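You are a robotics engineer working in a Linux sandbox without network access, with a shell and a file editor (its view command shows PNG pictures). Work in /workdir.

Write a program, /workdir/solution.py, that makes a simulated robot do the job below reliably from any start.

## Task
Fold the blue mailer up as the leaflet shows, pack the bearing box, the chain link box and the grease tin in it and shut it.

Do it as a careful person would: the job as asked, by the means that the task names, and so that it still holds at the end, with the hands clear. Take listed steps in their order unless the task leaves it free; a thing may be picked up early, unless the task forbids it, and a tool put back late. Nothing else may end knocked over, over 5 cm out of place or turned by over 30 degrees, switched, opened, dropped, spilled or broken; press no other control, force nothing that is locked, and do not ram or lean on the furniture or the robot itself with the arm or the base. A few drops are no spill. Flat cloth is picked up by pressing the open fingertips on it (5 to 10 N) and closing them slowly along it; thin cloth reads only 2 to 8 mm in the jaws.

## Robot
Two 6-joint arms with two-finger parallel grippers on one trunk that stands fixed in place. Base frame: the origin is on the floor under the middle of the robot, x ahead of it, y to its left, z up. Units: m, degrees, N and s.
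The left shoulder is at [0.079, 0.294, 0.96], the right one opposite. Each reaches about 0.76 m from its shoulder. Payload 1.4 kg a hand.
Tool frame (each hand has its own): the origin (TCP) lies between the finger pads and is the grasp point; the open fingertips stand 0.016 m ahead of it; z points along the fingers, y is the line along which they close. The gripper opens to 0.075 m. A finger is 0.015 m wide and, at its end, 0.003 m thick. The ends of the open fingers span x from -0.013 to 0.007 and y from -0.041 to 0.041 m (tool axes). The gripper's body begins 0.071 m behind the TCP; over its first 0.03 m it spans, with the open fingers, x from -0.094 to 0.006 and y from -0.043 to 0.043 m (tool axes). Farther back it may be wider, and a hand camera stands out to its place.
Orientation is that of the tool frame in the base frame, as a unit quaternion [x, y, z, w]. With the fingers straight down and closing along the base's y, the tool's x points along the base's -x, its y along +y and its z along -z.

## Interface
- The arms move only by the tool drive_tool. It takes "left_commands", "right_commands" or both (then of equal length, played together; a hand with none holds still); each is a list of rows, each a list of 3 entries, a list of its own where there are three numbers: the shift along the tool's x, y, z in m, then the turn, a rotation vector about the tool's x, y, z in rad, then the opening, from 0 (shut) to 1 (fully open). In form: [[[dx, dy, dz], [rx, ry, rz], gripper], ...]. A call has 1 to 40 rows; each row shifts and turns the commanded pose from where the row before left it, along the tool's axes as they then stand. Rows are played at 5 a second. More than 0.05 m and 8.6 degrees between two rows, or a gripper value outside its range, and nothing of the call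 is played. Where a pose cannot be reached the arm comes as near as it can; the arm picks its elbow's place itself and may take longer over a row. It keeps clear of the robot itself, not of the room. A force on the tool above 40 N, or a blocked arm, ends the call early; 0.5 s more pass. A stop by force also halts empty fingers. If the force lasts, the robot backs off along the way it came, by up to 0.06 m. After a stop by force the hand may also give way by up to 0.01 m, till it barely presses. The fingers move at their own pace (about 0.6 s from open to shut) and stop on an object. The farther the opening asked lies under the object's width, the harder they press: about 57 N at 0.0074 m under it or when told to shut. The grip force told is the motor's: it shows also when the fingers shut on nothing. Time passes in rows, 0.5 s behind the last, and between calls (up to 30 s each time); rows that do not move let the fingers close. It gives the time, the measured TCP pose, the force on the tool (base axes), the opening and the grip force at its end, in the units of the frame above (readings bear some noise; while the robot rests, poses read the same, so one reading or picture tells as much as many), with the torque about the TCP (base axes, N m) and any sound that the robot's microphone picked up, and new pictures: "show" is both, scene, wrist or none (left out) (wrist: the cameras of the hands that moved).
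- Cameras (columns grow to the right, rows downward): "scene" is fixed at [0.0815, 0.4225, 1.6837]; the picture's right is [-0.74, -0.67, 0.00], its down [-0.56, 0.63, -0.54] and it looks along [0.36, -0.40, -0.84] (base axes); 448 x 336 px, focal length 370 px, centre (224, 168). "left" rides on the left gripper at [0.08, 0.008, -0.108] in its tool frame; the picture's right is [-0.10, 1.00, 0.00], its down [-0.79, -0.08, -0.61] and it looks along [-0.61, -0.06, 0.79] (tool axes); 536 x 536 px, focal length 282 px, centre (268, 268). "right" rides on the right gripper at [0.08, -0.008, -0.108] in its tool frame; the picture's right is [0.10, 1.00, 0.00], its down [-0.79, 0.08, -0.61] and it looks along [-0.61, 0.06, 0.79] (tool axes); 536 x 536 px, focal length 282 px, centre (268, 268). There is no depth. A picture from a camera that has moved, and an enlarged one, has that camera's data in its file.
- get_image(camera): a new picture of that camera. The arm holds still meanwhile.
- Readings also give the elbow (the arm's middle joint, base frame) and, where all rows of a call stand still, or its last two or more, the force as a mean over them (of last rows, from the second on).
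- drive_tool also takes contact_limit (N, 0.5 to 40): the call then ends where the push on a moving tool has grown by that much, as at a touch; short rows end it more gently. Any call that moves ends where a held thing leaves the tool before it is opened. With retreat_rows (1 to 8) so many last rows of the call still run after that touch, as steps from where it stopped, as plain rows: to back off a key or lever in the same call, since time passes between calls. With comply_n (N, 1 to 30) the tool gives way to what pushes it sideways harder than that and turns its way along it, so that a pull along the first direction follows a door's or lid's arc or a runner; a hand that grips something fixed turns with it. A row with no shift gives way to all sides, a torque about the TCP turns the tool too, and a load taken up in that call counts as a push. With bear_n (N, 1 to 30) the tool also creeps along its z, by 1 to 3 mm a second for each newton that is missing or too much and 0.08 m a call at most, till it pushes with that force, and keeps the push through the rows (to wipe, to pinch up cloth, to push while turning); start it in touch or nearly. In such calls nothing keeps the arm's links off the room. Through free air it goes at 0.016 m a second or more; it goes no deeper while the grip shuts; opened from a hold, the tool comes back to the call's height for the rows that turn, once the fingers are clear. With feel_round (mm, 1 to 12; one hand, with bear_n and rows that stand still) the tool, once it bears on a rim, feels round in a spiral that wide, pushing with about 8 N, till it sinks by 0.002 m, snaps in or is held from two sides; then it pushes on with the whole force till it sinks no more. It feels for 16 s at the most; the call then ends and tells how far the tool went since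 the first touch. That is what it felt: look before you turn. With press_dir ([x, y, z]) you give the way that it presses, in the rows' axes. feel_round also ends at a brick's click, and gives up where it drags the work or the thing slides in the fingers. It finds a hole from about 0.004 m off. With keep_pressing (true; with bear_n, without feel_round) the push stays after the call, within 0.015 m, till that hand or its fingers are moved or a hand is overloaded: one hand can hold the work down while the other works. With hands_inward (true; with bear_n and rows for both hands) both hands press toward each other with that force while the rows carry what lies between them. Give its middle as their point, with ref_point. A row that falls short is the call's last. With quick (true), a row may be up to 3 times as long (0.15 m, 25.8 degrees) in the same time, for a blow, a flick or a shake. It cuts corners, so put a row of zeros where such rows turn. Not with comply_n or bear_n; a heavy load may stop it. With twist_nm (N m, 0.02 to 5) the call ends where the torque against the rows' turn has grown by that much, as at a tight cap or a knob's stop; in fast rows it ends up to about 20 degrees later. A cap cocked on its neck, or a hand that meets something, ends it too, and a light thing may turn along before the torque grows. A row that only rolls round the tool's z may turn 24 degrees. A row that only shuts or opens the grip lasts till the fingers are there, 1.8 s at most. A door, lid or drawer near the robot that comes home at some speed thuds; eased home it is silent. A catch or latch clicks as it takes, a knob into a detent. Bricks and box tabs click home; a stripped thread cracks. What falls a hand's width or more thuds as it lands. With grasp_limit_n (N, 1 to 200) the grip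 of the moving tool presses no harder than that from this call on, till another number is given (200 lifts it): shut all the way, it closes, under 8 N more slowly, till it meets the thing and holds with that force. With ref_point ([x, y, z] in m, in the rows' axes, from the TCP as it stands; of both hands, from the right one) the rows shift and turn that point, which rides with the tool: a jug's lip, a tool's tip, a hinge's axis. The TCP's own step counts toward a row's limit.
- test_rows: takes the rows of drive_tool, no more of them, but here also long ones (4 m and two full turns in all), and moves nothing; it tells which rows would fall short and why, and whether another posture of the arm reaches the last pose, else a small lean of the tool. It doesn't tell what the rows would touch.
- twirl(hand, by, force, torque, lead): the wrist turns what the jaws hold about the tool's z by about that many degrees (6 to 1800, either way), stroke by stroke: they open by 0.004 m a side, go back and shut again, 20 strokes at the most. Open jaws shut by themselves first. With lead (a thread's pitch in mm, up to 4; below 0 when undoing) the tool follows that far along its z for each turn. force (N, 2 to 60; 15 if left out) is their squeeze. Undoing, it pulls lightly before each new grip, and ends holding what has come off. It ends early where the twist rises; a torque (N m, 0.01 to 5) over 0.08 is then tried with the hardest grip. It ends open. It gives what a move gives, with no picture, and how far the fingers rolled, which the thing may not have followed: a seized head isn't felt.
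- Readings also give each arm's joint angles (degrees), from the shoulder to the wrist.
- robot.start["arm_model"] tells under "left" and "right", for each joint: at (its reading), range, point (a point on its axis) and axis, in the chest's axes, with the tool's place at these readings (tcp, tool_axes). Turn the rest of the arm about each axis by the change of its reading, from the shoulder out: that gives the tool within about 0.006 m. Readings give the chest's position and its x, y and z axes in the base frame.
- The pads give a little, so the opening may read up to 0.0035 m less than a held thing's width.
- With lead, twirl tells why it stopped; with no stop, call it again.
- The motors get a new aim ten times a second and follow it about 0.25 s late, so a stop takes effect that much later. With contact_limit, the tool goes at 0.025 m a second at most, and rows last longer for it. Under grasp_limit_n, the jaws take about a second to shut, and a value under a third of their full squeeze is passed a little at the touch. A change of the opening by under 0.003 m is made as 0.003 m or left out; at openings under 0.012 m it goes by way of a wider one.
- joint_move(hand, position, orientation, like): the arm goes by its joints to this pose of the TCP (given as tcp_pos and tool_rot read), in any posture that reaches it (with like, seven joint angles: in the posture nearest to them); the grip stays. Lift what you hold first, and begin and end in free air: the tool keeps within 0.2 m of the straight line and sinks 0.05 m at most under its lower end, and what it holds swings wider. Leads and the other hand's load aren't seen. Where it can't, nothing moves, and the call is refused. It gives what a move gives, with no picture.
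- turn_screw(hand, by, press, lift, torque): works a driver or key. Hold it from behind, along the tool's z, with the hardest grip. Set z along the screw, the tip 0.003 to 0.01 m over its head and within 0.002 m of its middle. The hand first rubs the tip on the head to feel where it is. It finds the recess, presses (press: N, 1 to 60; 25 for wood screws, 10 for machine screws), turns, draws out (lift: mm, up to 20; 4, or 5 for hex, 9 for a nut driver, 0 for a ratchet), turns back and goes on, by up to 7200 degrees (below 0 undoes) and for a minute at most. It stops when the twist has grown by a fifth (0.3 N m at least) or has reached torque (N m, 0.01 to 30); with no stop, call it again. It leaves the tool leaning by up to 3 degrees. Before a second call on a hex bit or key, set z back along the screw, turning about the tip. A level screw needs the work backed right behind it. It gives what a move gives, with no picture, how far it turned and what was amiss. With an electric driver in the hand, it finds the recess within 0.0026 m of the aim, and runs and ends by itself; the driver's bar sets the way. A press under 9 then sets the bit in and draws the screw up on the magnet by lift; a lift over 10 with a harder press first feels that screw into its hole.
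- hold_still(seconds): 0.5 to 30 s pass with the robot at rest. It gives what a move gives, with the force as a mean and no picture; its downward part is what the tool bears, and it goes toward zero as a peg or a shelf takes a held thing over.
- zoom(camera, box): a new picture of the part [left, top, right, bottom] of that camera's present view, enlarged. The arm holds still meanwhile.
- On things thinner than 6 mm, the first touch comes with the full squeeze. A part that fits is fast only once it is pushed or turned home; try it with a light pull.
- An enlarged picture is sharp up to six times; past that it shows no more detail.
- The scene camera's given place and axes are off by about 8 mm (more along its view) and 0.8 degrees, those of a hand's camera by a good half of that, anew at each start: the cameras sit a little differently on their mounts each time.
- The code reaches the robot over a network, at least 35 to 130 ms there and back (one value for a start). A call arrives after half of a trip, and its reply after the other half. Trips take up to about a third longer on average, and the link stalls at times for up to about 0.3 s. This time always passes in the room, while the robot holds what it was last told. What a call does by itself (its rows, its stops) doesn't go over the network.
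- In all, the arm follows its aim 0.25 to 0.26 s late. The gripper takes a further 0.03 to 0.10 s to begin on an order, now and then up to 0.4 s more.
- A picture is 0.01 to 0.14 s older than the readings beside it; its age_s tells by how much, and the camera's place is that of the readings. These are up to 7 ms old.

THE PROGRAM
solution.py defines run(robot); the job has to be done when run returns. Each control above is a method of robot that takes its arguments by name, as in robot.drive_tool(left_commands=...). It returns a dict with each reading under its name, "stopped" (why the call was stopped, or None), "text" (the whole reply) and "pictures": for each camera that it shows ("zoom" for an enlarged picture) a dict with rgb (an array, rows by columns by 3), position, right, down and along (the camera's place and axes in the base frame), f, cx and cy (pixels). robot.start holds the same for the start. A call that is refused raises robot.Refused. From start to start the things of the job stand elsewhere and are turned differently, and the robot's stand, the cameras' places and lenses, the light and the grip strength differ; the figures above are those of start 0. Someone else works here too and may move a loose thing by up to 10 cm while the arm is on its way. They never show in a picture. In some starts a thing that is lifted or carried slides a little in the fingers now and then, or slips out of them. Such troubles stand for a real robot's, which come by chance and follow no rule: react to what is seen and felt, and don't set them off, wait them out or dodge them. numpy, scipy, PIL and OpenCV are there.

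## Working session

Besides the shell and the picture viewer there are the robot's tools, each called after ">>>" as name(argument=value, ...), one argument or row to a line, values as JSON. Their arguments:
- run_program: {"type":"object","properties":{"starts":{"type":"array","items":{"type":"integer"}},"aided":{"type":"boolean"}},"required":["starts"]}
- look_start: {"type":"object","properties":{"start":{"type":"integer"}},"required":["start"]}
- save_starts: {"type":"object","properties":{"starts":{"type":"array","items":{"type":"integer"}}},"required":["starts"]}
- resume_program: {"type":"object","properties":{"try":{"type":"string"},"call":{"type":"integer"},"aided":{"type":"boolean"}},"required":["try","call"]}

Start 0 reads:
time_s: 0.0
left_tcp_pos: [0.3433, 0.1973, 0.9653]
left_tool_rot: [0.004, 1.0, 0.004, 0.004]
left_force: [0.5, 0.9, 0.2]
left_wrist_torque: [-0.03, 0.04, 0.0]
left_finger_gap: 0.075
left_finger_force: 0.0
left_joint angles: [17.8, 15.4, 0.0, 90.4, 74.0, 90.6, 17.3]
left_elbow: [0.146, 0.273, 1.215]
right_tcp_pos: [0.2766, -0.4447, 1.0169]
right_tool_rot: [0.005, 1.0, -0.008, 0.003]
right_force: [0.3, 0.3, -0.7]
right_wrist_torque: [0.0, -0.01, 0.01]
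right_finger_gap: 0.075
right_finger_force: 0.1
right_joint angles: [-28.8, 5.5, 0.0, 90.3, 83.4, 90.6, -28.2]
right_elbow: [0.1001, -0.3221, 1.2231]
chest position: [0.0001, -0.0003, 0.9599]
chest axes: [[1.0, 0.0, 0.0], [0.0, 1.0, 0.0], [0.0, 0.0, 1.0]]
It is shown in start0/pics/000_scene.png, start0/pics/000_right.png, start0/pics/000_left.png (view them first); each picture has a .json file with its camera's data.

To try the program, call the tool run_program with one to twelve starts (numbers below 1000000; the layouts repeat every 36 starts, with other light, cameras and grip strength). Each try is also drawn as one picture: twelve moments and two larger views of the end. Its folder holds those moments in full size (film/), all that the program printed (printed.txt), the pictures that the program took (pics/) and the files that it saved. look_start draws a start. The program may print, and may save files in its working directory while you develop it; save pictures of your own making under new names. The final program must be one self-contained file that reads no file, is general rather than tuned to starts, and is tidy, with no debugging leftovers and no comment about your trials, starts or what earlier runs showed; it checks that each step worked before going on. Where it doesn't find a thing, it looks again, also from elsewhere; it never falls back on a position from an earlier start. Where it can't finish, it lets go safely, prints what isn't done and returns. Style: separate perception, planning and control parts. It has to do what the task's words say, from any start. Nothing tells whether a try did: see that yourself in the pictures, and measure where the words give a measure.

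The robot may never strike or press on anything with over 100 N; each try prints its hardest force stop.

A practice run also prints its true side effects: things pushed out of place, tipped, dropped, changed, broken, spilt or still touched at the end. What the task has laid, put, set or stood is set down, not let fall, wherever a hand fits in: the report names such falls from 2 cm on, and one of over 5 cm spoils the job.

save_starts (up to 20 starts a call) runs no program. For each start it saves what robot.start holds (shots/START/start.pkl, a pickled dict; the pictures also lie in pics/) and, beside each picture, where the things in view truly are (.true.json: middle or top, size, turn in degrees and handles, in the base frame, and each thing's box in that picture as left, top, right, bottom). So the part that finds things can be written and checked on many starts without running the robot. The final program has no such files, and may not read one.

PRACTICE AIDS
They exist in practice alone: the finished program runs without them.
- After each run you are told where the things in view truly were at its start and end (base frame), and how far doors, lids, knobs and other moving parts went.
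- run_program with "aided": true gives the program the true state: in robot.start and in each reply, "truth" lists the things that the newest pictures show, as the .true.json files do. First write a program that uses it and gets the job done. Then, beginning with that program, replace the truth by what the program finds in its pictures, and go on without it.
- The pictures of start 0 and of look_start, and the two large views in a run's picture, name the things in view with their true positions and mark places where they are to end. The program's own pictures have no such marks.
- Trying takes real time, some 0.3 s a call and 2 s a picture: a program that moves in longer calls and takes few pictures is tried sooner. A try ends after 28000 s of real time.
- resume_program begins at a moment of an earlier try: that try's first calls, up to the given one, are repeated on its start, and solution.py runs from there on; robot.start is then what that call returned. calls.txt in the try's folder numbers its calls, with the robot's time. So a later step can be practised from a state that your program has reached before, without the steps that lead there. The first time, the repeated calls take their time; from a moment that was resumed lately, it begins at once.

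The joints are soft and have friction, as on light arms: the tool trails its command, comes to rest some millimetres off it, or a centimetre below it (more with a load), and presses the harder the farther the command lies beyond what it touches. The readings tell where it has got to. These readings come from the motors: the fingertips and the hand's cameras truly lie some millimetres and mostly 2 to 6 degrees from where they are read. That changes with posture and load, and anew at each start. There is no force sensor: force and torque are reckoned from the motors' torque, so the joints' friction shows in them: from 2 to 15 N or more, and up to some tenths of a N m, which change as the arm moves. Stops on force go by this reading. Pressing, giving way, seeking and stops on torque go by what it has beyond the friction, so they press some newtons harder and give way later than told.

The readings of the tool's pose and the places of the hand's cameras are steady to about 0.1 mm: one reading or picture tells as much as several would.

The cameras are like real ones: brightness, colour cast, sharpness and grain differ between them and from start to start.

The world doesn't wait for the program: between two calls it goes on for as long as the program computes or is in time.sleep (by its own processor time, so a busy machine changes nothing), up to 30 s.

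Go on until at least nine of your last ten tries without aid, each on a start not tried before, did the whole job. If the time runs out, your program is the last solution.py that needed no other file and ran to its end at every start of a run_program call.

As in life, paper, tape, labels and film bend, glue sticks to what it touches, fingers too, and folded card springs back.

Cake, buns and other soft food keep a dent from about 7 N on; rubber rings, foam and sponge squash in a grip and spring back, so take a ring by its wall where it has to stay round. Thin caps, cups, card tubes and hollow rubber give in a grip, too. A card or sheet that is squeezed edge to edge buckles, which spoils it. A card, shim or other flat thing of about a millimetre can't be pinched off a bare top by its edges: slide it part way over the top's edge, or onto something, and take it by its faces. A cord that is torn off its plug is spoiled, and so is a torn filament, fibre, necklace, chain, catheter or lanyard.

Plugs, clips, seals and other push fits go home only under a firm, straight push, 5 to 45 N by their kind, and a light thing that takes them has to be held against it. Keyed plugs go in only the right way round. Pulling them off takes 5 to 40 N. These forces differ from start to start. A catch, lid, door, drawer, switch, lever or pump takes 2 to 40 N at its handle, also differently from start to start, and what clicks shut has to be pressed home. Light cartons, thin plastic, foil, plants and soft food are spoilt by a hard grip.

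```bash
cd /workdir; ls -laR . | head -50; cat start0/pics/*.json; nproc; free -g; python3 -V; pip list 2>/dev/null
```

```text
.:
total 16
drwxr-xr-x  4 agent agent 4096 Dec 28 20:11 .
drwxr-xr-x 22 root  root  4096 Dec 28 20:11 ..
drwxr-xr-x  2 agent agent 4096 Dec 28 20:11 pics
drwxr-xr-x  3 agent agent 4096 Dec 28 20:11 start0

./pics:
total 8
drwxr-xr-x 2 agent agent 4096 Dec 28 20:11 .
drwxr-xr-x 4 agent agent 4096 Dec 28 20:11 ..

./start0:
total 12
drwxr-xr-x 3 agent agent 4096 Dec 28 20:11 .
drwxr-xr-x 4 agent agent 4096 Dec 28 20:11 ..
drwxr-xr-x 2 agent agent 4096 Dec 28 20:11 pics

./start0/pics:
total 1048
drwxr-xr-x 2 agent agent   4096 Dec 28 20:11 .
drwxr-xr-x 3 agent agent   4096 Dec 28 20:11 ..
-rw-r--r-- 1 agent agent    197 Jan  1  1970 000_left.json
-rw-r--r-- 1 agent agent 352916 Jan  1  1970 000_left.png
-rw-r--r-- 1 agent agent    200 Jan  1  1970 000_right.json
-rw-r--r-- 1 agent agent 431122 Jan  1  1970 000_right.png
-rw-r--r-- 1 agent agent    198 Jan  1  1970 000_scene.json
-rw-r--r-- 1 agent agent 259220 Jan  1  1970 000_scene.png
{"position": [0.2627, 0.2046, 1.0726], "right": [0.1064, 0.9943, 0.01], "down": [0.7816, -0.0898, 0.6174], "along": [0.6148, -0.0579, -0.7866], "f": 282.5, "cx": 268.0, "cy": 268.0, "age_s": 0.086}{"position": [0.1956, -0.4499, 1.1248], "right": [-0.0865, 0.9962, -0.0151], "down": [0.7841, 0.0774, 0.6158], "along": [0.6146, 0.0414, -0.7878], "f": 282.5, "cx": 268.0, "cy": 268.0, "age_s": 0.075}{"position": [0.0815, 0.4225, 1.6837], "right": [-0.7449, -0.6672, 0.0], "down": [-0.5626, 0.628, -0.5377], "along": [0.3587, -0.4005, -0.8432], "f": 369.8, "cx": 224.0, "cy": 168.0, "age_s": 0.085}2
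               total        used        free      shared  buff/cache   available
Mem:               3           0           3           0           0           3
Swap:              0           0           0
Python 3.13.15
```

View /workdir/start0/pics/000_scene.png

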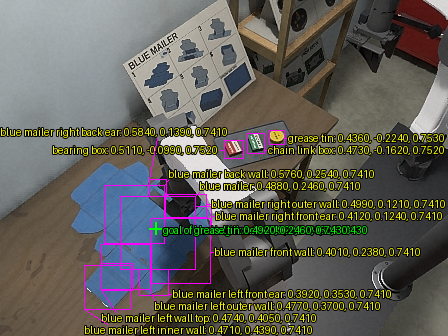

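View /workdir/start0/pics/000_right.png

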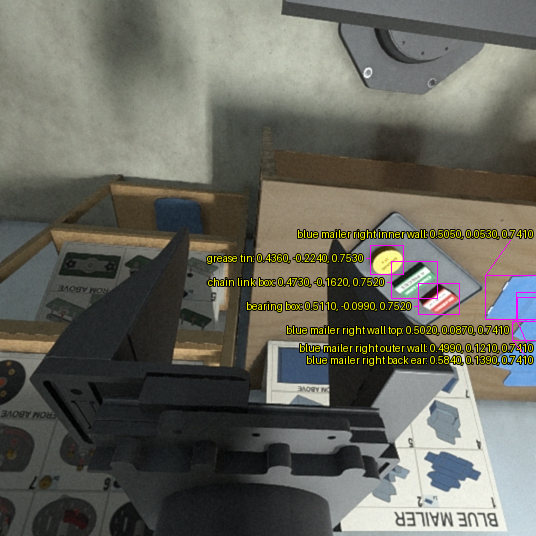

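View /workdir/start0/pics/000_left.png

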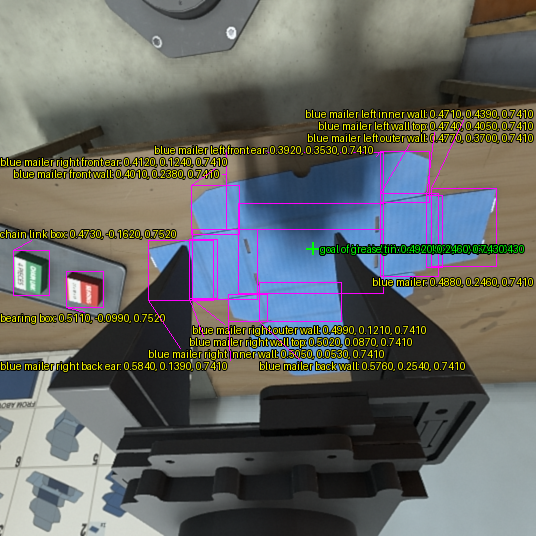

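>>> save_starts(
  starts=[0,1,2,3,4,5,6,7,8,9,10,11,12,13,14,15,16,17,18,19],
)

```text
shots/0: start.pkl, pics/000_scene.true.json, pics/000_right.true.json, pics/000_left.true.json
shots/1: start.pkl, pics/000_scene.true.json, pics/000_right.true.json, pics/000_left.true.json
shots/2: start.pkl, pics/000_scene.true.json, pics/000_right.true.json, pics/000_left.true.json
shots/3: start.pkl, pics/000_scene.true.json, pics/000_right.true.json, pics/000_left.true.json
shots/4: start.pkl, pics/000_scene.true.json, pics/000_right.true.json, pics/000_left.true.json
shots/5: start.pkl, pics/000_scene.true.json, pics/000_right.true.json, pics/000_left.true.json
shots/6: start.pkl, pics/000_scene.true.json, pics/000_right.true.json, pics/000_left.true.json
shots/7: start.pkl, pics/000_scene.true.json, pics/000_right.true.json, pics/000_left.true.json
shots/8: start.pkl, pics/000_scene.true.json, pics/000_right.true.json, pics/000_left.true.json
shots/9: start.pkl, pics/000_scene.true.json, pics/000_right.true.json, pics/000_left.true.json
shots/10: start.pkl, pics/000_scene.true.json, pics/000_right.true.json, pics/000_left.true.json
shots/11: start.pkl, pics/000_scene.true.json, pics/000_right.true.json, pics/000_left.true.json
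shots/12: start.pkl, pics/000_scene.true.json, pics/000_right.true.json, pics/000_left.true.json
shots/13: start.pkl, pics/000_scene.true.json, pics/000_right.true.json, pics/000_left.true.json
shots/14: start.pkl, pics/000_scene.true.json, pics/000_right.true.json, pics/000_left.true.json
shots/15: start.pkl, pics/000_scene.true.json, pics/000_right.true.json, pics/000_left.true.json
shots/16: start.pkl, pics/000_scene.true.json, pics/000_right.true.json, pics/000_left.true.json
shots/17: start.pkl, pics/000_scene.true.json, pics/000_right.true.json, pics/000_left.true.json
shots/18: start.pkl, pics/000_scene.true.json, pics/000_right.true.json, pics/000_left.true.json
shots/19: start.pkl, pics/000_scene.true.json, pics/000_right.true.json, pics/000_left.true.json
```

```bash
cd /workdir; python3 -c "
import numpy, scipy, cv2, PIL; print(numpy.__version__, scipy.__version__, cv2.__version__, PIL.__version__)"; python3 -c "import matplotlib" ; python3 -c "import mujoco"; python3 -c "import torch"; ls shots shots/0 shots/0/pics
```

```text
2.3.5 1.16.1 4.12.0 12.3.0
shots:
0
1
10
11
12
13
14
15
16
17
18
19
2
3
4
5
6
7
8
9

shots/0:
pics
start.pkl

shots/0/pics:
000_left.json
000_left.png
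000_left.true.json
000_right.json
000_right.png
000_right.true.json
000_scene.json
000_scene.png
000_scene.true.jsonTraceback (most recent call last):
  File "<string>", line 1, in <module>
    import matplotlib
ModuleNotFoundError: No module named 'matplotlib'
Traceback (most recent call last):
  File "<string>", line 1, in <module>
    import torch
ModuleNotFoundError: No module named 'torch'
```

```bash
cd /workdir; mkdir -p tmp; python3 -c "
from PIL import Image
for g in range(2):
    W=Image.new('RGB',(448*4,336*3))
    for i in range(12):
        s=g*12+i
        if s>=20: break
        W.paste(Image.open(f'shots/{s}/pics/000_scene.png'),((i%4)*448,(i//4)*336))
    W.save(f'tmp/sc{g}.png')
"
```

```text
(no output)
```

View /workdir/tmp/sc0.png

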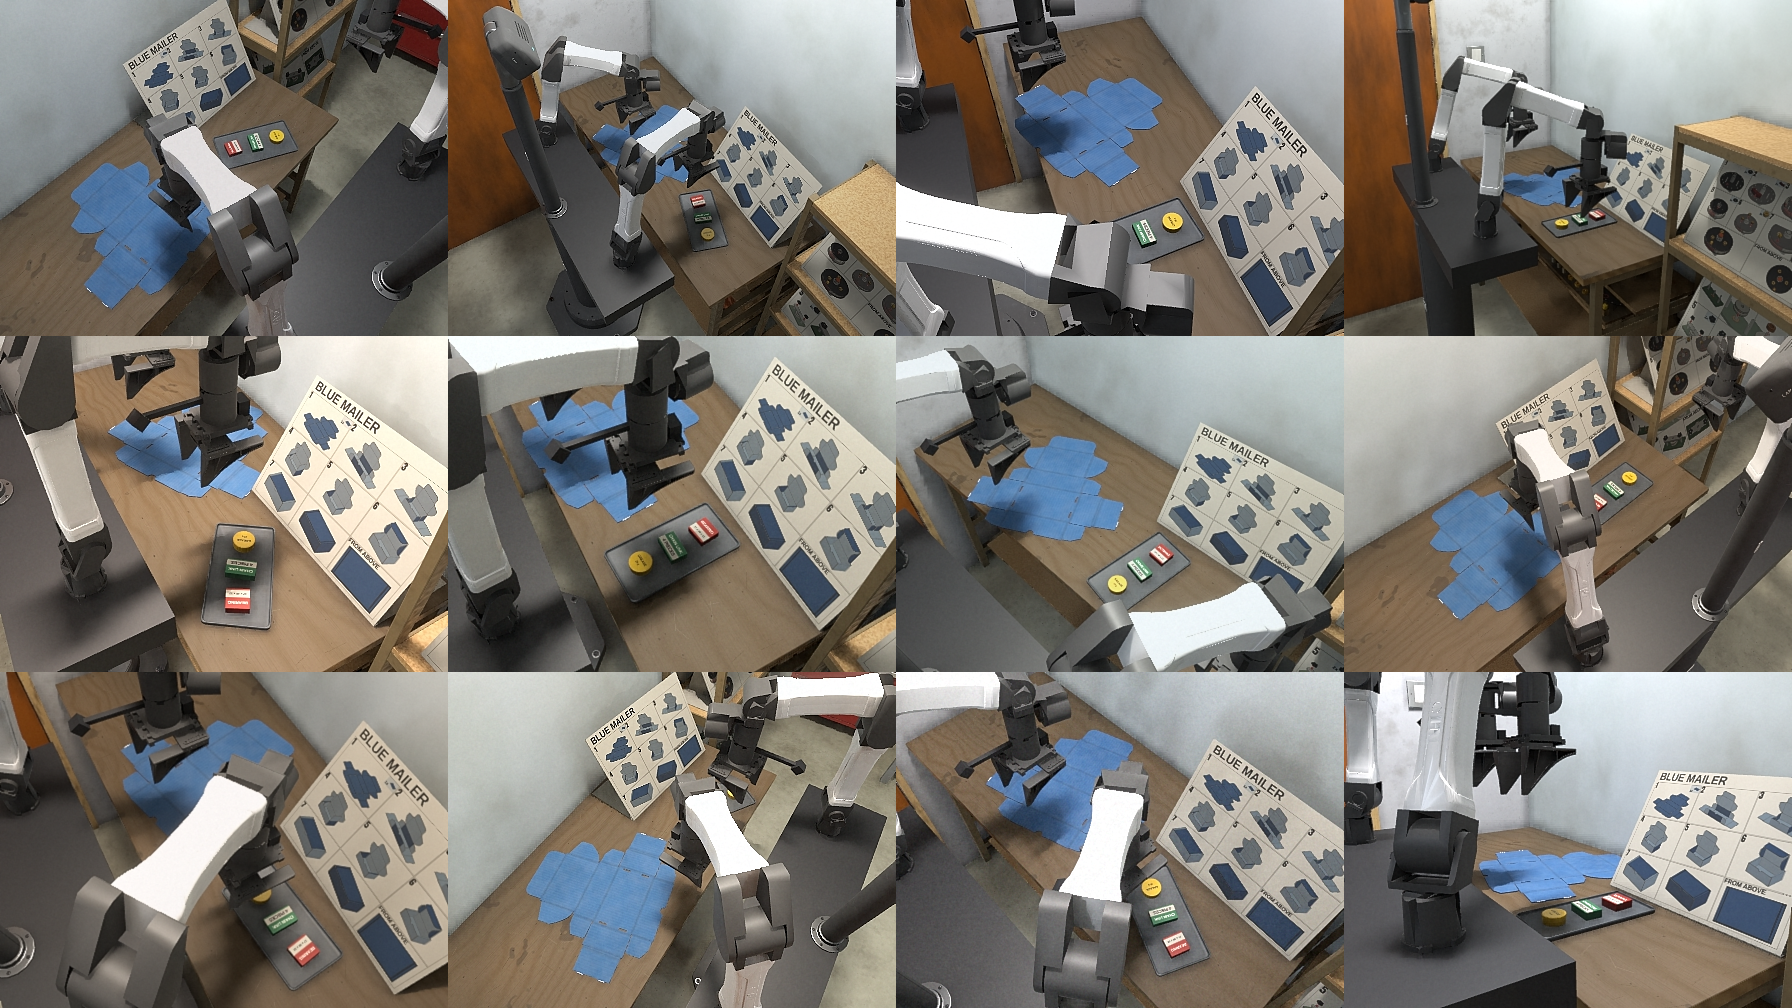

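View /workdir/tmp/sc1.png

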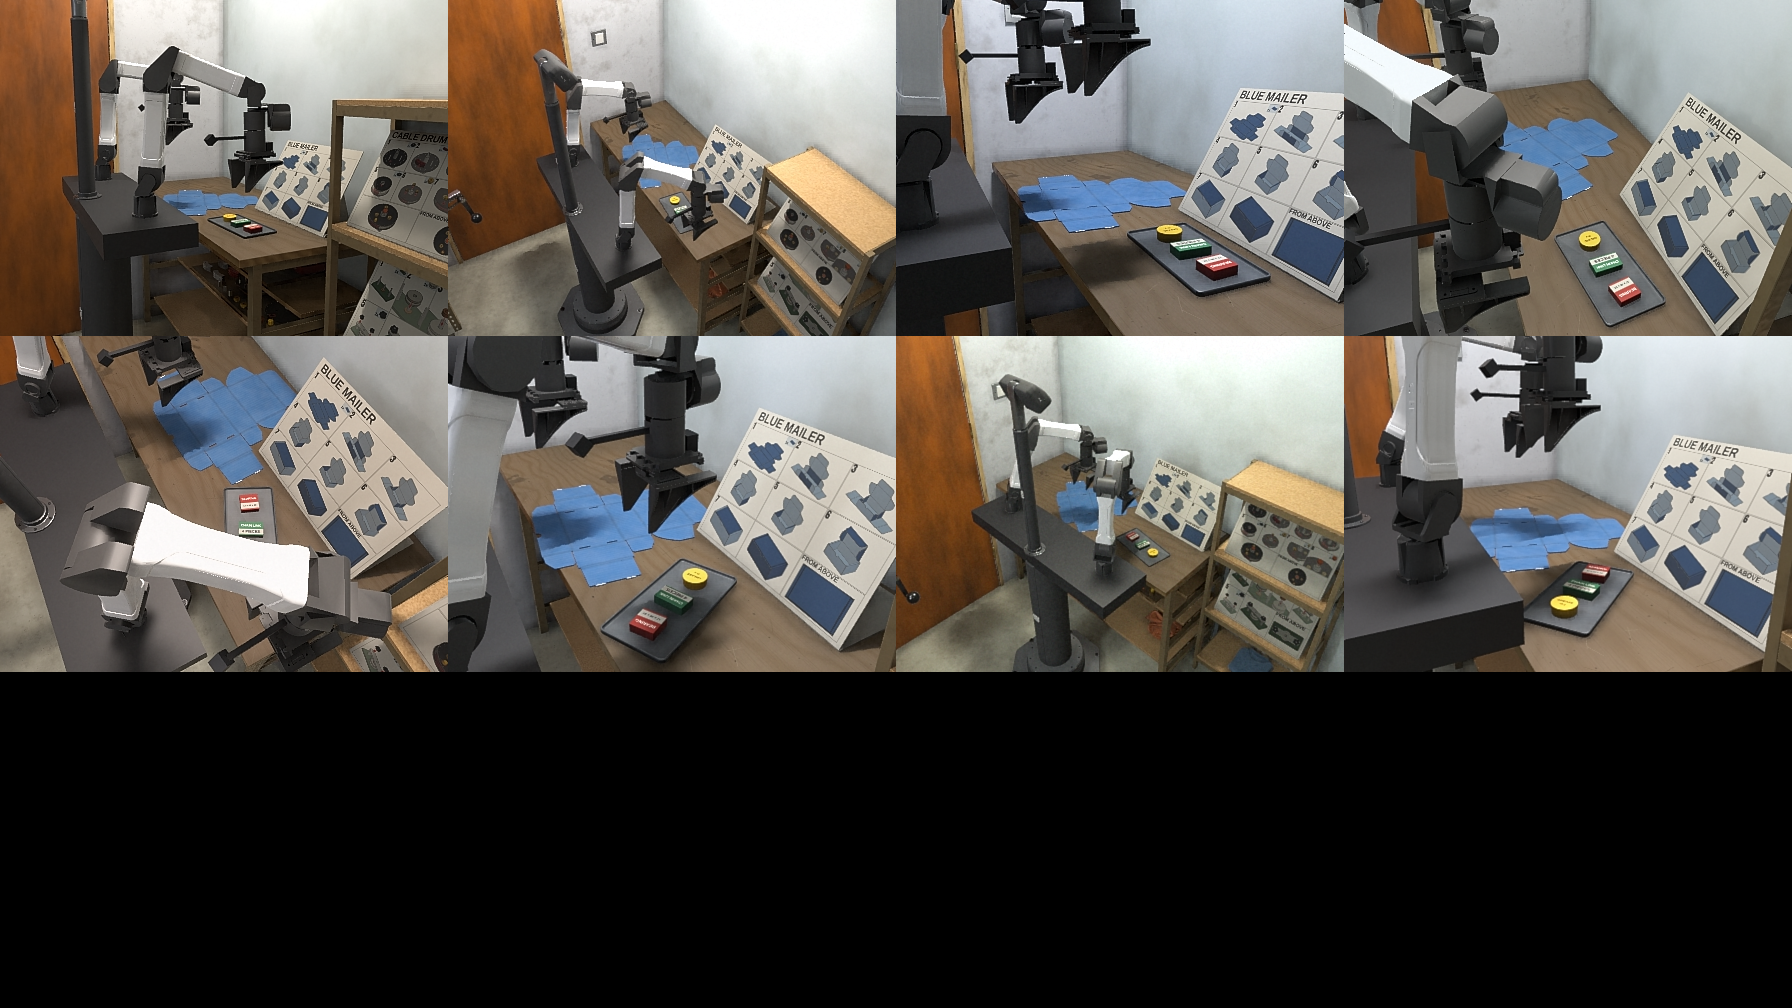

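>>> save_starts(
  starts=[20,21,22,23,24,25,26,27,28,29,30,31,32,33,34,35],
)

```text
shots/20: start.pkl, pics/000_scene.true.json, pics/000_right.true.json, pics/000_left.true.json
shots/21: start.pkl, pics/000_scene.true.json, pics/000_right.true.json, pics/000_left.true.json
shots/22: start.pkl, pics/000_scene.true.json, pics/000_right.true.json, pics/000_left.true.json
shots/23: start.pkl, pics/000_scene.true.json, pics/000_right.true.json, pics/000_left.true.json
shots/24: start.pkl, pics/000_scene.true.json, pics/000_right.true.json, pics/000_left.true.json
shots/25: start.pkl, pics/000_scene.true.json, pics/000_right.true.json, pics/000_left.true.json
shots/26: start.pkl, pics/000_scene.true.json, pics/000_right.true.json, pics/000_left.true.json
shots/27: start.pkl, pics/000_scene.true.json, pics/000_right.true.json, pics/000_left.true.json
shots/28: start.pkl, pics/000_scene.true.json, pics/000_right.true.json, pics/000_left.true.json
shots/29: start.pkl, pics/000_scene.true.json, pics/000_right.true.json, pics/000_left.true.json
shots/30: start.pkl, pics/000_scene.true.json, pics/000_right.true.json, pics/000_left.true.json
shots/31: start.pkl, pics/000_scene.true.json, pics/000_right.true.json, pics/000_left.true.json
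shots/32: start.pkl, pics/000_scene.true.json, pics/000_right.true.json, pics/000_left.true.json
shots/33: start.pkl, pics/000_scene.true.json, pics/000_right.true.json, pics/000_left.true.json
shots/34: start.pkl, pics/000_scene.true.json, pics/000_right.true.json, pics/000_left.true.json
shots/35: start.pkl, pics/000_scene.true.json, pics/000_right.true.json, pics/000_left.true.json
```

```bash
cd /workdir; cat > tmp/tab.py <<'E'
import json,pickle,numpy as np
names=set()
for s in range(36):
    T={}
    for c in ['scene','left','right']:
        for t in json.load(open(f'shots/{s}/pics/000_{c}.true.json'))['things']:
            T[t['name']]=t
    names|=set(T)
    st=pickle.load(open(f'shots/{s}/start.pkl','rb'))
    m=T.get('blue mailer')
    o=f"{s:2d} M {m['centre']} {m['size']} {m['yaw']} " if m else f'{s} none'
    for n in ['bearing box','chain link box','grease tin']:
        t=T.get(n)
        o+=f"| {t['centre'][:2]} {t['size']} {t['yaw']} " if t else '| -'
    print(o)
    print('    ',st['left_tcp_pos'],st['right_tcp_pos'],st['chest position'],np.round(st['pictures']['scene']['position'],2),st['pictures']['scene']['f'],st['pictures']['left']['f'], st['pictures']['right']['f'])
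print(names)
E
python3 tmp/tab.py
```

```text
 0 M [0.488, 0.246, 0.741] [0.186, 0.113, 0.003] -85.0 | [0.511, -0.099] [0.046, 0.044, 0.017] -27.0 | [0.473, -0.162] [0.06, 0.036, 0.017] -34.0 | [0.436, -0.224] [0.046, 0.046, 0.018] -31.0 
     [0.3433, 0.1973, 0.9653] [0.2766, -0.4447, 1.0169] [0.0001, -0.0003, 0.9599] [0.08 0.42 1.68] 369.8 282.5 282.5
 1 M [0.384, 0.147, 0.741] [0.186, 0.113, 0.003] -64.0 | [0.428, -0.185] [0.046, 0.044, 0.017] -17.0 | [0.401, -0.254] [0.06, 0.036, 0.017] -24.0 | [0.375, -0.321] [0.046, 0.046, 0.018] -21.0 
     [0.3111, 0.1151, 0.9654] [0.3226, -0.2269, 1.0295] [0.0, -0.0001, 0.9602] [-0.2  -0.96  2.18] 461.6 282.5 282.5
 2 M [0.441, 0.263, 0.741] [0.186, 0.113, 0.003] -69.0 | [0.427, -0.133] [0.046, 0.044, 0.017] 98.0 | [0.501, -0.128] [0.06, 0.036, 0.017] 91.0 | [0.573, -0.123] [0.046, 0.046, 0.018] 94.0 
     [0.3294, 0.2162, 0.9914] [0.283, -0.4322, 0.9996] [0.0, 0.0001, 0.9599] [ 0.26 -0.63  1.6 ] 443.6 282.5 282.5
 3 M [0.465, 0.179, 0.741] [0.186, 0.113, 0.003] -71.0 | [0.524, -0.175] [0.046, 0.044, 0.017] -86.0 | [0.45, -0.175] [0.06, 0.036, 0.017] -93.0 | [0.378, -0.175] [0.046, 0.046, 0.018] -90.0 
     [0.3454, 0.1934, 0.9659] [0.2648, -0.4622, 0.9622] [-0.0002, 0.0001, 0.9602] [-0.31 -1.45  1.49] 461.6 282.5 282.5
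 4 M [0.403, 0.069, 0.741] [0.186, 0.113, 0.003] -65.0 | [0.301, -0.398] [0.046, 0.044, 0.017] 149.0 | [0.343, -0.338] [0.06, 0.036, 0.017] 142.0 | [0.385, -0.279] [0.046, 0.046, 0.018] 145.0 
     [0.2712, 0.032, 0.9938] [0.2835, -0.2735, 1.0042] [0.0001, 0.0001, 0.9599] [ 0.06 -0.79  1.49] 461.6 282.5 282.5
 5 M [0.345, 0.087, 0.741] [0.186, 0.113, 0.003] -83.0 | [0.467, -0.253] [0.046, 0.044, 0.017] -83.0 | [0.393, -0.256] [0.06, 0.036, 0.017] -90.0 | [0.321, -0.259] [0.046, 0.046, 0.018] -87.0 
     [0.2696, 0.047, 0.9529] [0.3134, -0.2399, 0.9795] [-0.0001, -0.0001, 0.96] [ 0.17 -0.69  1.54] 461.6 282.5 282.5
 6 M [0.473, 0.274, 0.741] [0.186, 0.113, 0.003] -62.0 | [0.553, -0.098] [0.046, 0.044, 0.017] -95.0 | [0.48, -0.086] [0.06, 0.036, 0.017] -102.0 | [0.409, -0.074] [0.046, 0.046, 0.018] -99.0 
     [0.315, 0.2395, 1.0111] [0.288, -0.4189, 0.9613] [0.0002, 0.0001, 0.9599] [ 0.02 -0.44  1.68] 425.2 282.5 282.5
 7 M [0.441, 0.249, 0.741] [0.186, 0.113, 0.003] -84.0 | [0.414, -0.063] [0.046, 0.044, 0.017] 6.0 | [0.417, -0.137] [0.06, 0.036, 0.017] -1.0 | [0.419, -0.209] [0.046, 0.046, 0.018] 2.0 
     [0.3503, 0.184, 0.9651] [0.2809, -0.4333, 0.9631] [0.0, -0.0001, 0.96] [-0.21  0.56  1.89] 461.6 282.5 282.5
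 8 M [0.409, 0.237, 0.741] [0.186, 0.113, 0.003] -76.0 | [0.432, -0.215] [0.046, 0.044, 0.017] -171.0 | [0.425, -0.142] [0.06, 0.036, 0.017] -178.0 | [0.419, -0.07] [0.046, 0.046, 0.018] -175.0 
     [0.2994, 0.1478, 1.0105] [0.3148, -0.1062, 0.966] [-0.0001, -0.0, 0.96] [ 0.18 -0.38  1.63] 451.3 282.5 282.5
 9 M [0.46, 0.157, 0.741] [0.186, 0.113, 0.003] -76.0 | [0.447, -0.235] [0.046, 0.044, 0.017] -28.0 | [0.408, -0.298] [0.06, 0.036, 0.017] -35.0 | [0.37, -0.359] [0.046, 0.046, 0.018] -32.0 
     [0.2653, 0.0592, 0.9665] [0.2841, -0.1752, 1.0097] [-0.0001, 0.0, 0.9602] [0.14 0.42 1.68] 344.3 282.5 282.5
10 M [0.481, 0.265, 0.741] [0.186, 0.113, 0.003] -72.0 | [0.403, -0.22] [0.046, 0.044, 0.017] 160.0 | [0.433, -0.152] [0.06, 0.036, 0.017] 153.0 | [0.462, -0.087] [0.046, 0.046, 0.018] 156.0 
     [0.3363, 0.2066, 0.9644] [0.3243, -0.0869, 0.9655] [-0.0, 0.0, 0.96] [ 0.09 -0.36  1.68] 429.3 282.5 282.5
11 M [0.444, 0.207, 0.741] [0.186, 0.113, 0.003] -104.0 | [0.472, -0.124] [0.046, 0.044, 0.017] -89.0 | [0.398, -0.12] [0.06, 0.036, 0.017] -96.0 | [0.326, -0.117] [0.046, 0.046, 0.018] -93.0 
     [0.2839, 0.1778, 0.9966] [0.2662, -0.0631, 1.0007] [-0.0001, -0.0002, 0.96] [-0.04 -0.74  1.07] 419.9 282.5 282.5
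12 M [0.412, 0.268, 0.741] [0.186, 0.113, 0.003] -110.0 | [0.437, -0.225] [0.046, 0.044, 0.017] -171.0 | [0.43, -0.151] [0.06, 0.036, 0.017] -178.0 | [0.424, -0.079] [0.046, 0.046, 0.018] -175.0 
     [0.2762, 0.1879, 1.011] [0.2823, -0.4343, 0.9496] [0.0003, 0.0, 0.9598] [-0.27 -1.5   1.18] 461.6 282.5 282.5
13 M [0.456, 0.28, 0.741] [0.186, 0.113, 0.003] -110.0 | [0.411, -0.231] [0.046, 0.044, 0.017] 179.0 | [0.418, -0.157] [0.06, 0.036, 0.017] 172.0 | [0.424, -0.085] [0.046, 0.046, 0.018] 175.0 
     [0.3302, 0.2182, 0.9854] [0.2847, -0.434, 0.9507] [0.0, 0.0, 0.96] [-0.38 -1.48  2.29] 461.6 282.5 282.5
14 M [0.395, 0.088, 0.741] [0.186, 0.113, 0.003] -96.0 | [0.472, -0.389] [0.046, 0.044, 0.017] -177.0 | [0.474, -0.315] [0.06, 0.036, 0.017] 176.0 | [0.476, -0.243] [0.046, 0.046, 0.018] 179.0 
     [0.2655, 0.0555, 0.9536] [0.3099, -0.2455, 1.0248] [0.0001, -0.0, 0.96] [ 0.1  -0.88  1.05] 431.2 282.5 282.5
15 M [0.479, 0.129, 0.741] [0.186, 0.113, 0.003] -71.0 | [0.529, -0.41] [0.046, 0.044, 0.017] -170.0 | [0.521, -0.337] [0.06, 0.036, 0.017] -177.0 | [0.513, -0.265] [0.046, 0.046, 0.018] -174.0 
     [0.2669, 0.05, 0.9669] [0.2254, -0.5001, 0.9623] [0.0001, 0.0001, 0.9599] [ 0.27 -0.86  1.39] 403.1 282.5 282.5
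16 M [0.449, 0.155, 0.741] [0.186, 0.113, 0.003] -86.0 | [0.422, -0.147] [0.046, 0.044, 0.017] -22.0 | [0.389, -0.214] [0.06, 0.036, 0.017] -29.0 | [0.358, -0.278] [0.046, 0.046, 0.018] -26.0 
     [0.3121, 0.1154, 0.9655] [0.2524, -0.4767, 0.9616] [-0.0001, -0.0001, 0.96] [ 0.15 -0.54  1.63] 387.4 282.5 282.5
17 M [0.39, 0.183, 0.741] [0.186, 0.113, 0.003] -97.0 | [0.356, -0.188] [0.046, 0.044, 0.017] 121.0 | [0.422, -0.155] [0.06, 0.036, 0.017] 114.0 | [0.486, -0.123] [0.046, 0.046, 0.018] 117.0 
     [0.2906, 0.1682, 0.9824] [0.3553, -0.168, 0.9522] [0.0001, -0.0002, 0.96] [ 0.11 -0.7   1.26] 457.6 282.5 282.5
18 M [0.422, 0.224, 0.741] [0.186, 0.113, 0.003] -123.0 | [0.397, -0.154] [0.046, 0.044, 0.017] -6.0 | [0.384, -0.227] [0.06, 0.036, 0.017] -13.0 | [0.372, -0.298] [0.046, 0.046, 0.018] -10.0 
     [0.3183, 0.1072, 0.9648] [0.3006, -0.1435, 0.9649] [0.0001, -0.0001, 0.96] [-0.88 -1.25  2.11] 461.6 282.5 282.5
19 M [0.333, 0.105, 0.741] [0.186, 0.113, 0.003] -104.0 | [0.392, -0.211] [0.046, 0.044, 0.017] -47.0 | [0.335, -0.258] [0.06, 0.036, 0.017] -54.0 | [0.279, -0.304] [0.046, 0.046, 0.018] -51.0 
     [0.3215, 0.0828, 0.9665] [0.2837, -0.1747, 1.0197] [0.0001, 0.0001, 0.9599] [ 0.02 -0.88  1.11] 424.6 282.5 282.5
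20 M [0.495, 0.094, 0.741] [0.186, 0.113, 0.003] -66.0 | [0.513, -0.352] [0.046, 0.044, 0.017] -165.0 | [0.499, -0.279] [0.06, 0.036, 0.017] -172.0 | [0.485, -0.209] [0.046, 0.046, 0.018] -169.0 
     [0.2705, 0.0404, 0.9664] [0.2302, -0.4966, 0.9633] [-0.0, 0.0, 0.9599] [ 0.18 -0.69  1.57] 461.6 282.5 282.5
21 M [0.303, 0.277, 0.741] [0.186, 0.113, 0.003] -123.0 | [0.327, -0.121] [0.046, 0.044, 0.017] 23.0 | [0.35, -0.192] [0.06, 0.036, 0.017] 16.0 | [0.373, -0.26] [0.046, 0.046, 0.018] 19.0 
     [0.2719, 0.194, 1.0232] [0.2591, -0.0799, 1.0018] [0.0001, 0.0001, 0.9602] [-0.04 -0.24  2.1 ] 461.6 282.5 282.5
22 M [0.364, 0.139, 0.741] [0.186, 0.113, 0.003] -87.0 | [0.376, -0.298] [0.046, 0.044, 0.017] -177.0 | [0.377, -0.224] [0.06, 0.036, 0.017] 176.0 | [0.378, -0.152] [0.046, 0.046, 0.018] 180.0 
     [0.3262, 0.0805, 0.9517] [0.2815, -0.1782, 1.018] [-0.0, 0.0001, 0.96] [ 0.1  -1.14  1.22] 461.6 282.5 282.5
23 M [0.478, 0.273, 0.741] [0.186, 0.113, 0.003] -92.0 | [0.397, -0.231] [0.046, 0.044, 0.017] 151.0 | [0.436, -0.168] [0.06, 0.036, 0.017] 144.0 | [0.475, -0.108] [0.046, 0.046, 0.018] 147.0 
     [0.2844, 0.1744, 1.0057] [0.3124, -0.1103, 0.9657] [0.0, -0.0001, 0.9599] [ 0.04 -1.06  1.13] 461.6 282.5 282.5
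24 M [0.378, 0.203, 0.741] [0.186, 0.113, 0.003] -121.0 | [0.412, -0.074] [0.046, 0.044, 0.017] -12.0 | [0.393, -0.146] [0.06, 0.036, 0.017] -19.0 | [0.373, -0.215] [0.046, 0.046, 0.018] -16.0 
     [0.2995, 0.1445, 0.9956] [0.3143, -0.1115, 0.9656] [-0.0, -0.0001, 0.9599] [ 0.05 -0.67  1.37] 428.1 282.5 282.5
25 M [0.427, 0.276, 0.741] [0.186, 0.113, 0.003] -52.0 | [0.356, -0.165] [0.046, 0.044, 0.017] 155.0 | [0.392, -0.101] [0.06, 0.036, 0.017] 148.0 | [0.428, -0.038] [0.046, 0.046, 0.018] 151.0 
     [0.2776, 0.1857, 1.0214] [0.2932, -0.4168, 0.9855] [-0.0, 0.0001, 0.9597] [-0.05 -0.35  1.74] 461.6 282.5 282.5
26 M [0.395, 0.21, 0.741] [0.186, 0.113, 0.003] -103.0 | [0.469, -0.272] [0.046, 0.044, 0.017] -160.0 | [0.45, -0.2] [0.06, 0.036, 0.017] -167.0 | [0.43, -0.131] [0.046, 0.046, 0.018] -164.0 
     [0.2997, 0.1469, 0.9968] [0.3108, -0.1173, 0.9526] [0.0001, -0.0001, 0.9601] [ 0.01 -1.04  1.29] 461.6 282.5 282.5
27 M [0.453, 0.166, 0.741] [0.186, 0.113, 0.003] -107.0 | [0.457, -0.303] [0.046, 0.044, 0.017] -164.0 | [0.442, -0.231] [0.06, 0.036, 0.017] -171.0 | [0.426, -0.161] [0.046, 0.046, 0.018] -168.0 
     [0.3113, 0.1202, 0.9652] [0.3051, -0.1303, 0.998] [0.0001, 0.0, 0.9599] [ 0.08 -0.78  1.1 ] 439.1 282.5 282.5
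28 M [0.485, 0.222, 0.741] [0.186, 0.113, 0.003] -107.0 | [0.487, -0.245] [0.046, 0.044, 0.017] -178.0 | [0.49, -0.171] [0.06, 0.036, 0.017] 175.0 | [0.493, -0.099] [0.046, 0.046, 0.018] 178.0 
     [0.3373, 0.2078, 0.9645] [0.2688, -0.4515, 0.9629] [0.0001, 0.0002, 0.9599] [ 0.13 -0.53  1.62] 321.2 282.5 282.5
29 M [0.475, 0.181, 0.741] [0.186, 0.113, 0.003] -86.0 | [0.357, -0.168] [0.046, 0.044, 0.017] 92.0 | [0.431, -0.171] [0.06, 0.036, 0.017] 85.0 | [0.503, -0.173] [0.046, 0.046, 0.018] 88.0 
     [0.3435, 0.195, 0.9648] [0.3039, -0.1391, 1.004] [0.0, 0.0003, 0.9601] [-0.01 -0.9   1.62] 461.6 282.5 282.5
30 M [0.404, 0.174, 0.741] [0.186, 0.113, 0.003] -94.0 | [0.264, -0.139] [0.046, 0.044, 0.017] 96.0 | [0.338, -0.137] [0.06, 0.036, 0.017] 89.0 | [0.41, -0.135] [0.046, 0.046, 0.018] 92.0 
     [0.2514, 0.1009, 1.0161] [0.3182, -0.0979, 0.9658] [0.0, 0.0001, 0.96] [-0.93 -1.25  2.06] 461.6 282.5 282.5
31 M [0.421, 0.239, 0.741] [0.186, 0.113, 0.003] -75.0 | [0.397, -0.113] [0.046, 0.044, 0.017] 2.0 | [0.394, -0.187] [0.06, 0.036, 0.017] -5.0 | [0.391, -0.259] [0.046, 0.046, 0.018] -2.0 
     [0.2928, 0.159, 0.9957] [0.3134, -0.1089, 0.9652] [-0.0001, 0.0, 0.9601] [ 0.06 -0.43  1.61] 422.3 282.5 282.5
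32 M [0.458, 0.088, 0.741] [0.186, 0.113, 0.003] -103.0 | [0.499, -0.345] [0.046, 0.044, 0.017] 179.0 | [0.505, -0.271] [0.06, 0.036, 0.017] 172.0 | [0.511, -0.2] [0.046, 0.046, 0.018] 175.0 
     [0.3226, 0.0963, 0.9656] [0.2308, -0.5018, 0.9627] [-0.0001, -0.0001, 0.96] [ 0.22 -0.68  1.59] 461.6 282.5 282.5
33 M [0.35, 0.132, 0.741] [0.186, 0.113, 0.003] -83.0 | [0.459, -0.293] [0.046, 0.044, 0.017] -104.0 | [0.389, -0.27] [0.06, 0.036, 0.017] -111.0 | [0.32, -0.248] [0.046, 0.046, 0.018] -108.0 
     [0.2674, 0.0489, 0.9535] [0.3209, -0.2289, 0.9806] [-0.0001, -0.0, 0.9598] [-0.07 -0.83  1.13] 398.2 282.5 282.5
34 M [0.401, 0.174, 0.741] [0.186, 0.113, 0.003] -101.0 | [0.367, -0.269] [0.046, 0.044, 0.017] 80.0 | [0.439, -0.287] [0.06, 0.036, 0.017] 73.0 | [0.509, -0.304] [0.046, 0.046, 0.018] 76.0 
     [0.3128, 0.108, 0.9503] [0.3391, -0.1997, 0.9515] [-0.0, 0.0, 0.9601] [-0.   -0.83  1.18] 461.6 282.5 282.5
35 M [0.461, 0.076, 0.741] [0.186, 0.113, 0.003] -94.0 | [0.414, -0.27] [0.046, 0.044, 0.017] 94.0 | [0.488, -0.269] [0.06, 0.036, 0.017] 87.0 | [0.56, -0.269] [0.046, 0.046, 0.018] 90.0 
     [0.266, 0.0515, 1.0077] [0.2731, -0.1917, 1.0186] [-0.0, -0.0001, 0.9602] [-0.16 -1.31  1.78] 461.6 282.5 282.5
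{'blue mailer right wall top', 'blue mailer inside', 'blue mailer right lid wing', 'blue mailer left outer wall', 'blue mailer back wall', 'blue mailer left back ear', 'blue mailer right front ear', 'blue mailer right back ear', 'blue mailer left wall top', 'blue mailer right inner wall', 'blue mailer lid', 'blue mailer', 'bearing box', 'blue mailer front wall', 'grease tin', 'mailer leaflet', 'spares tray', 'chain link box', 'blue mailer left inner wall', 'blue mailer left front ear', 'blue mailer right outer wall'}
```

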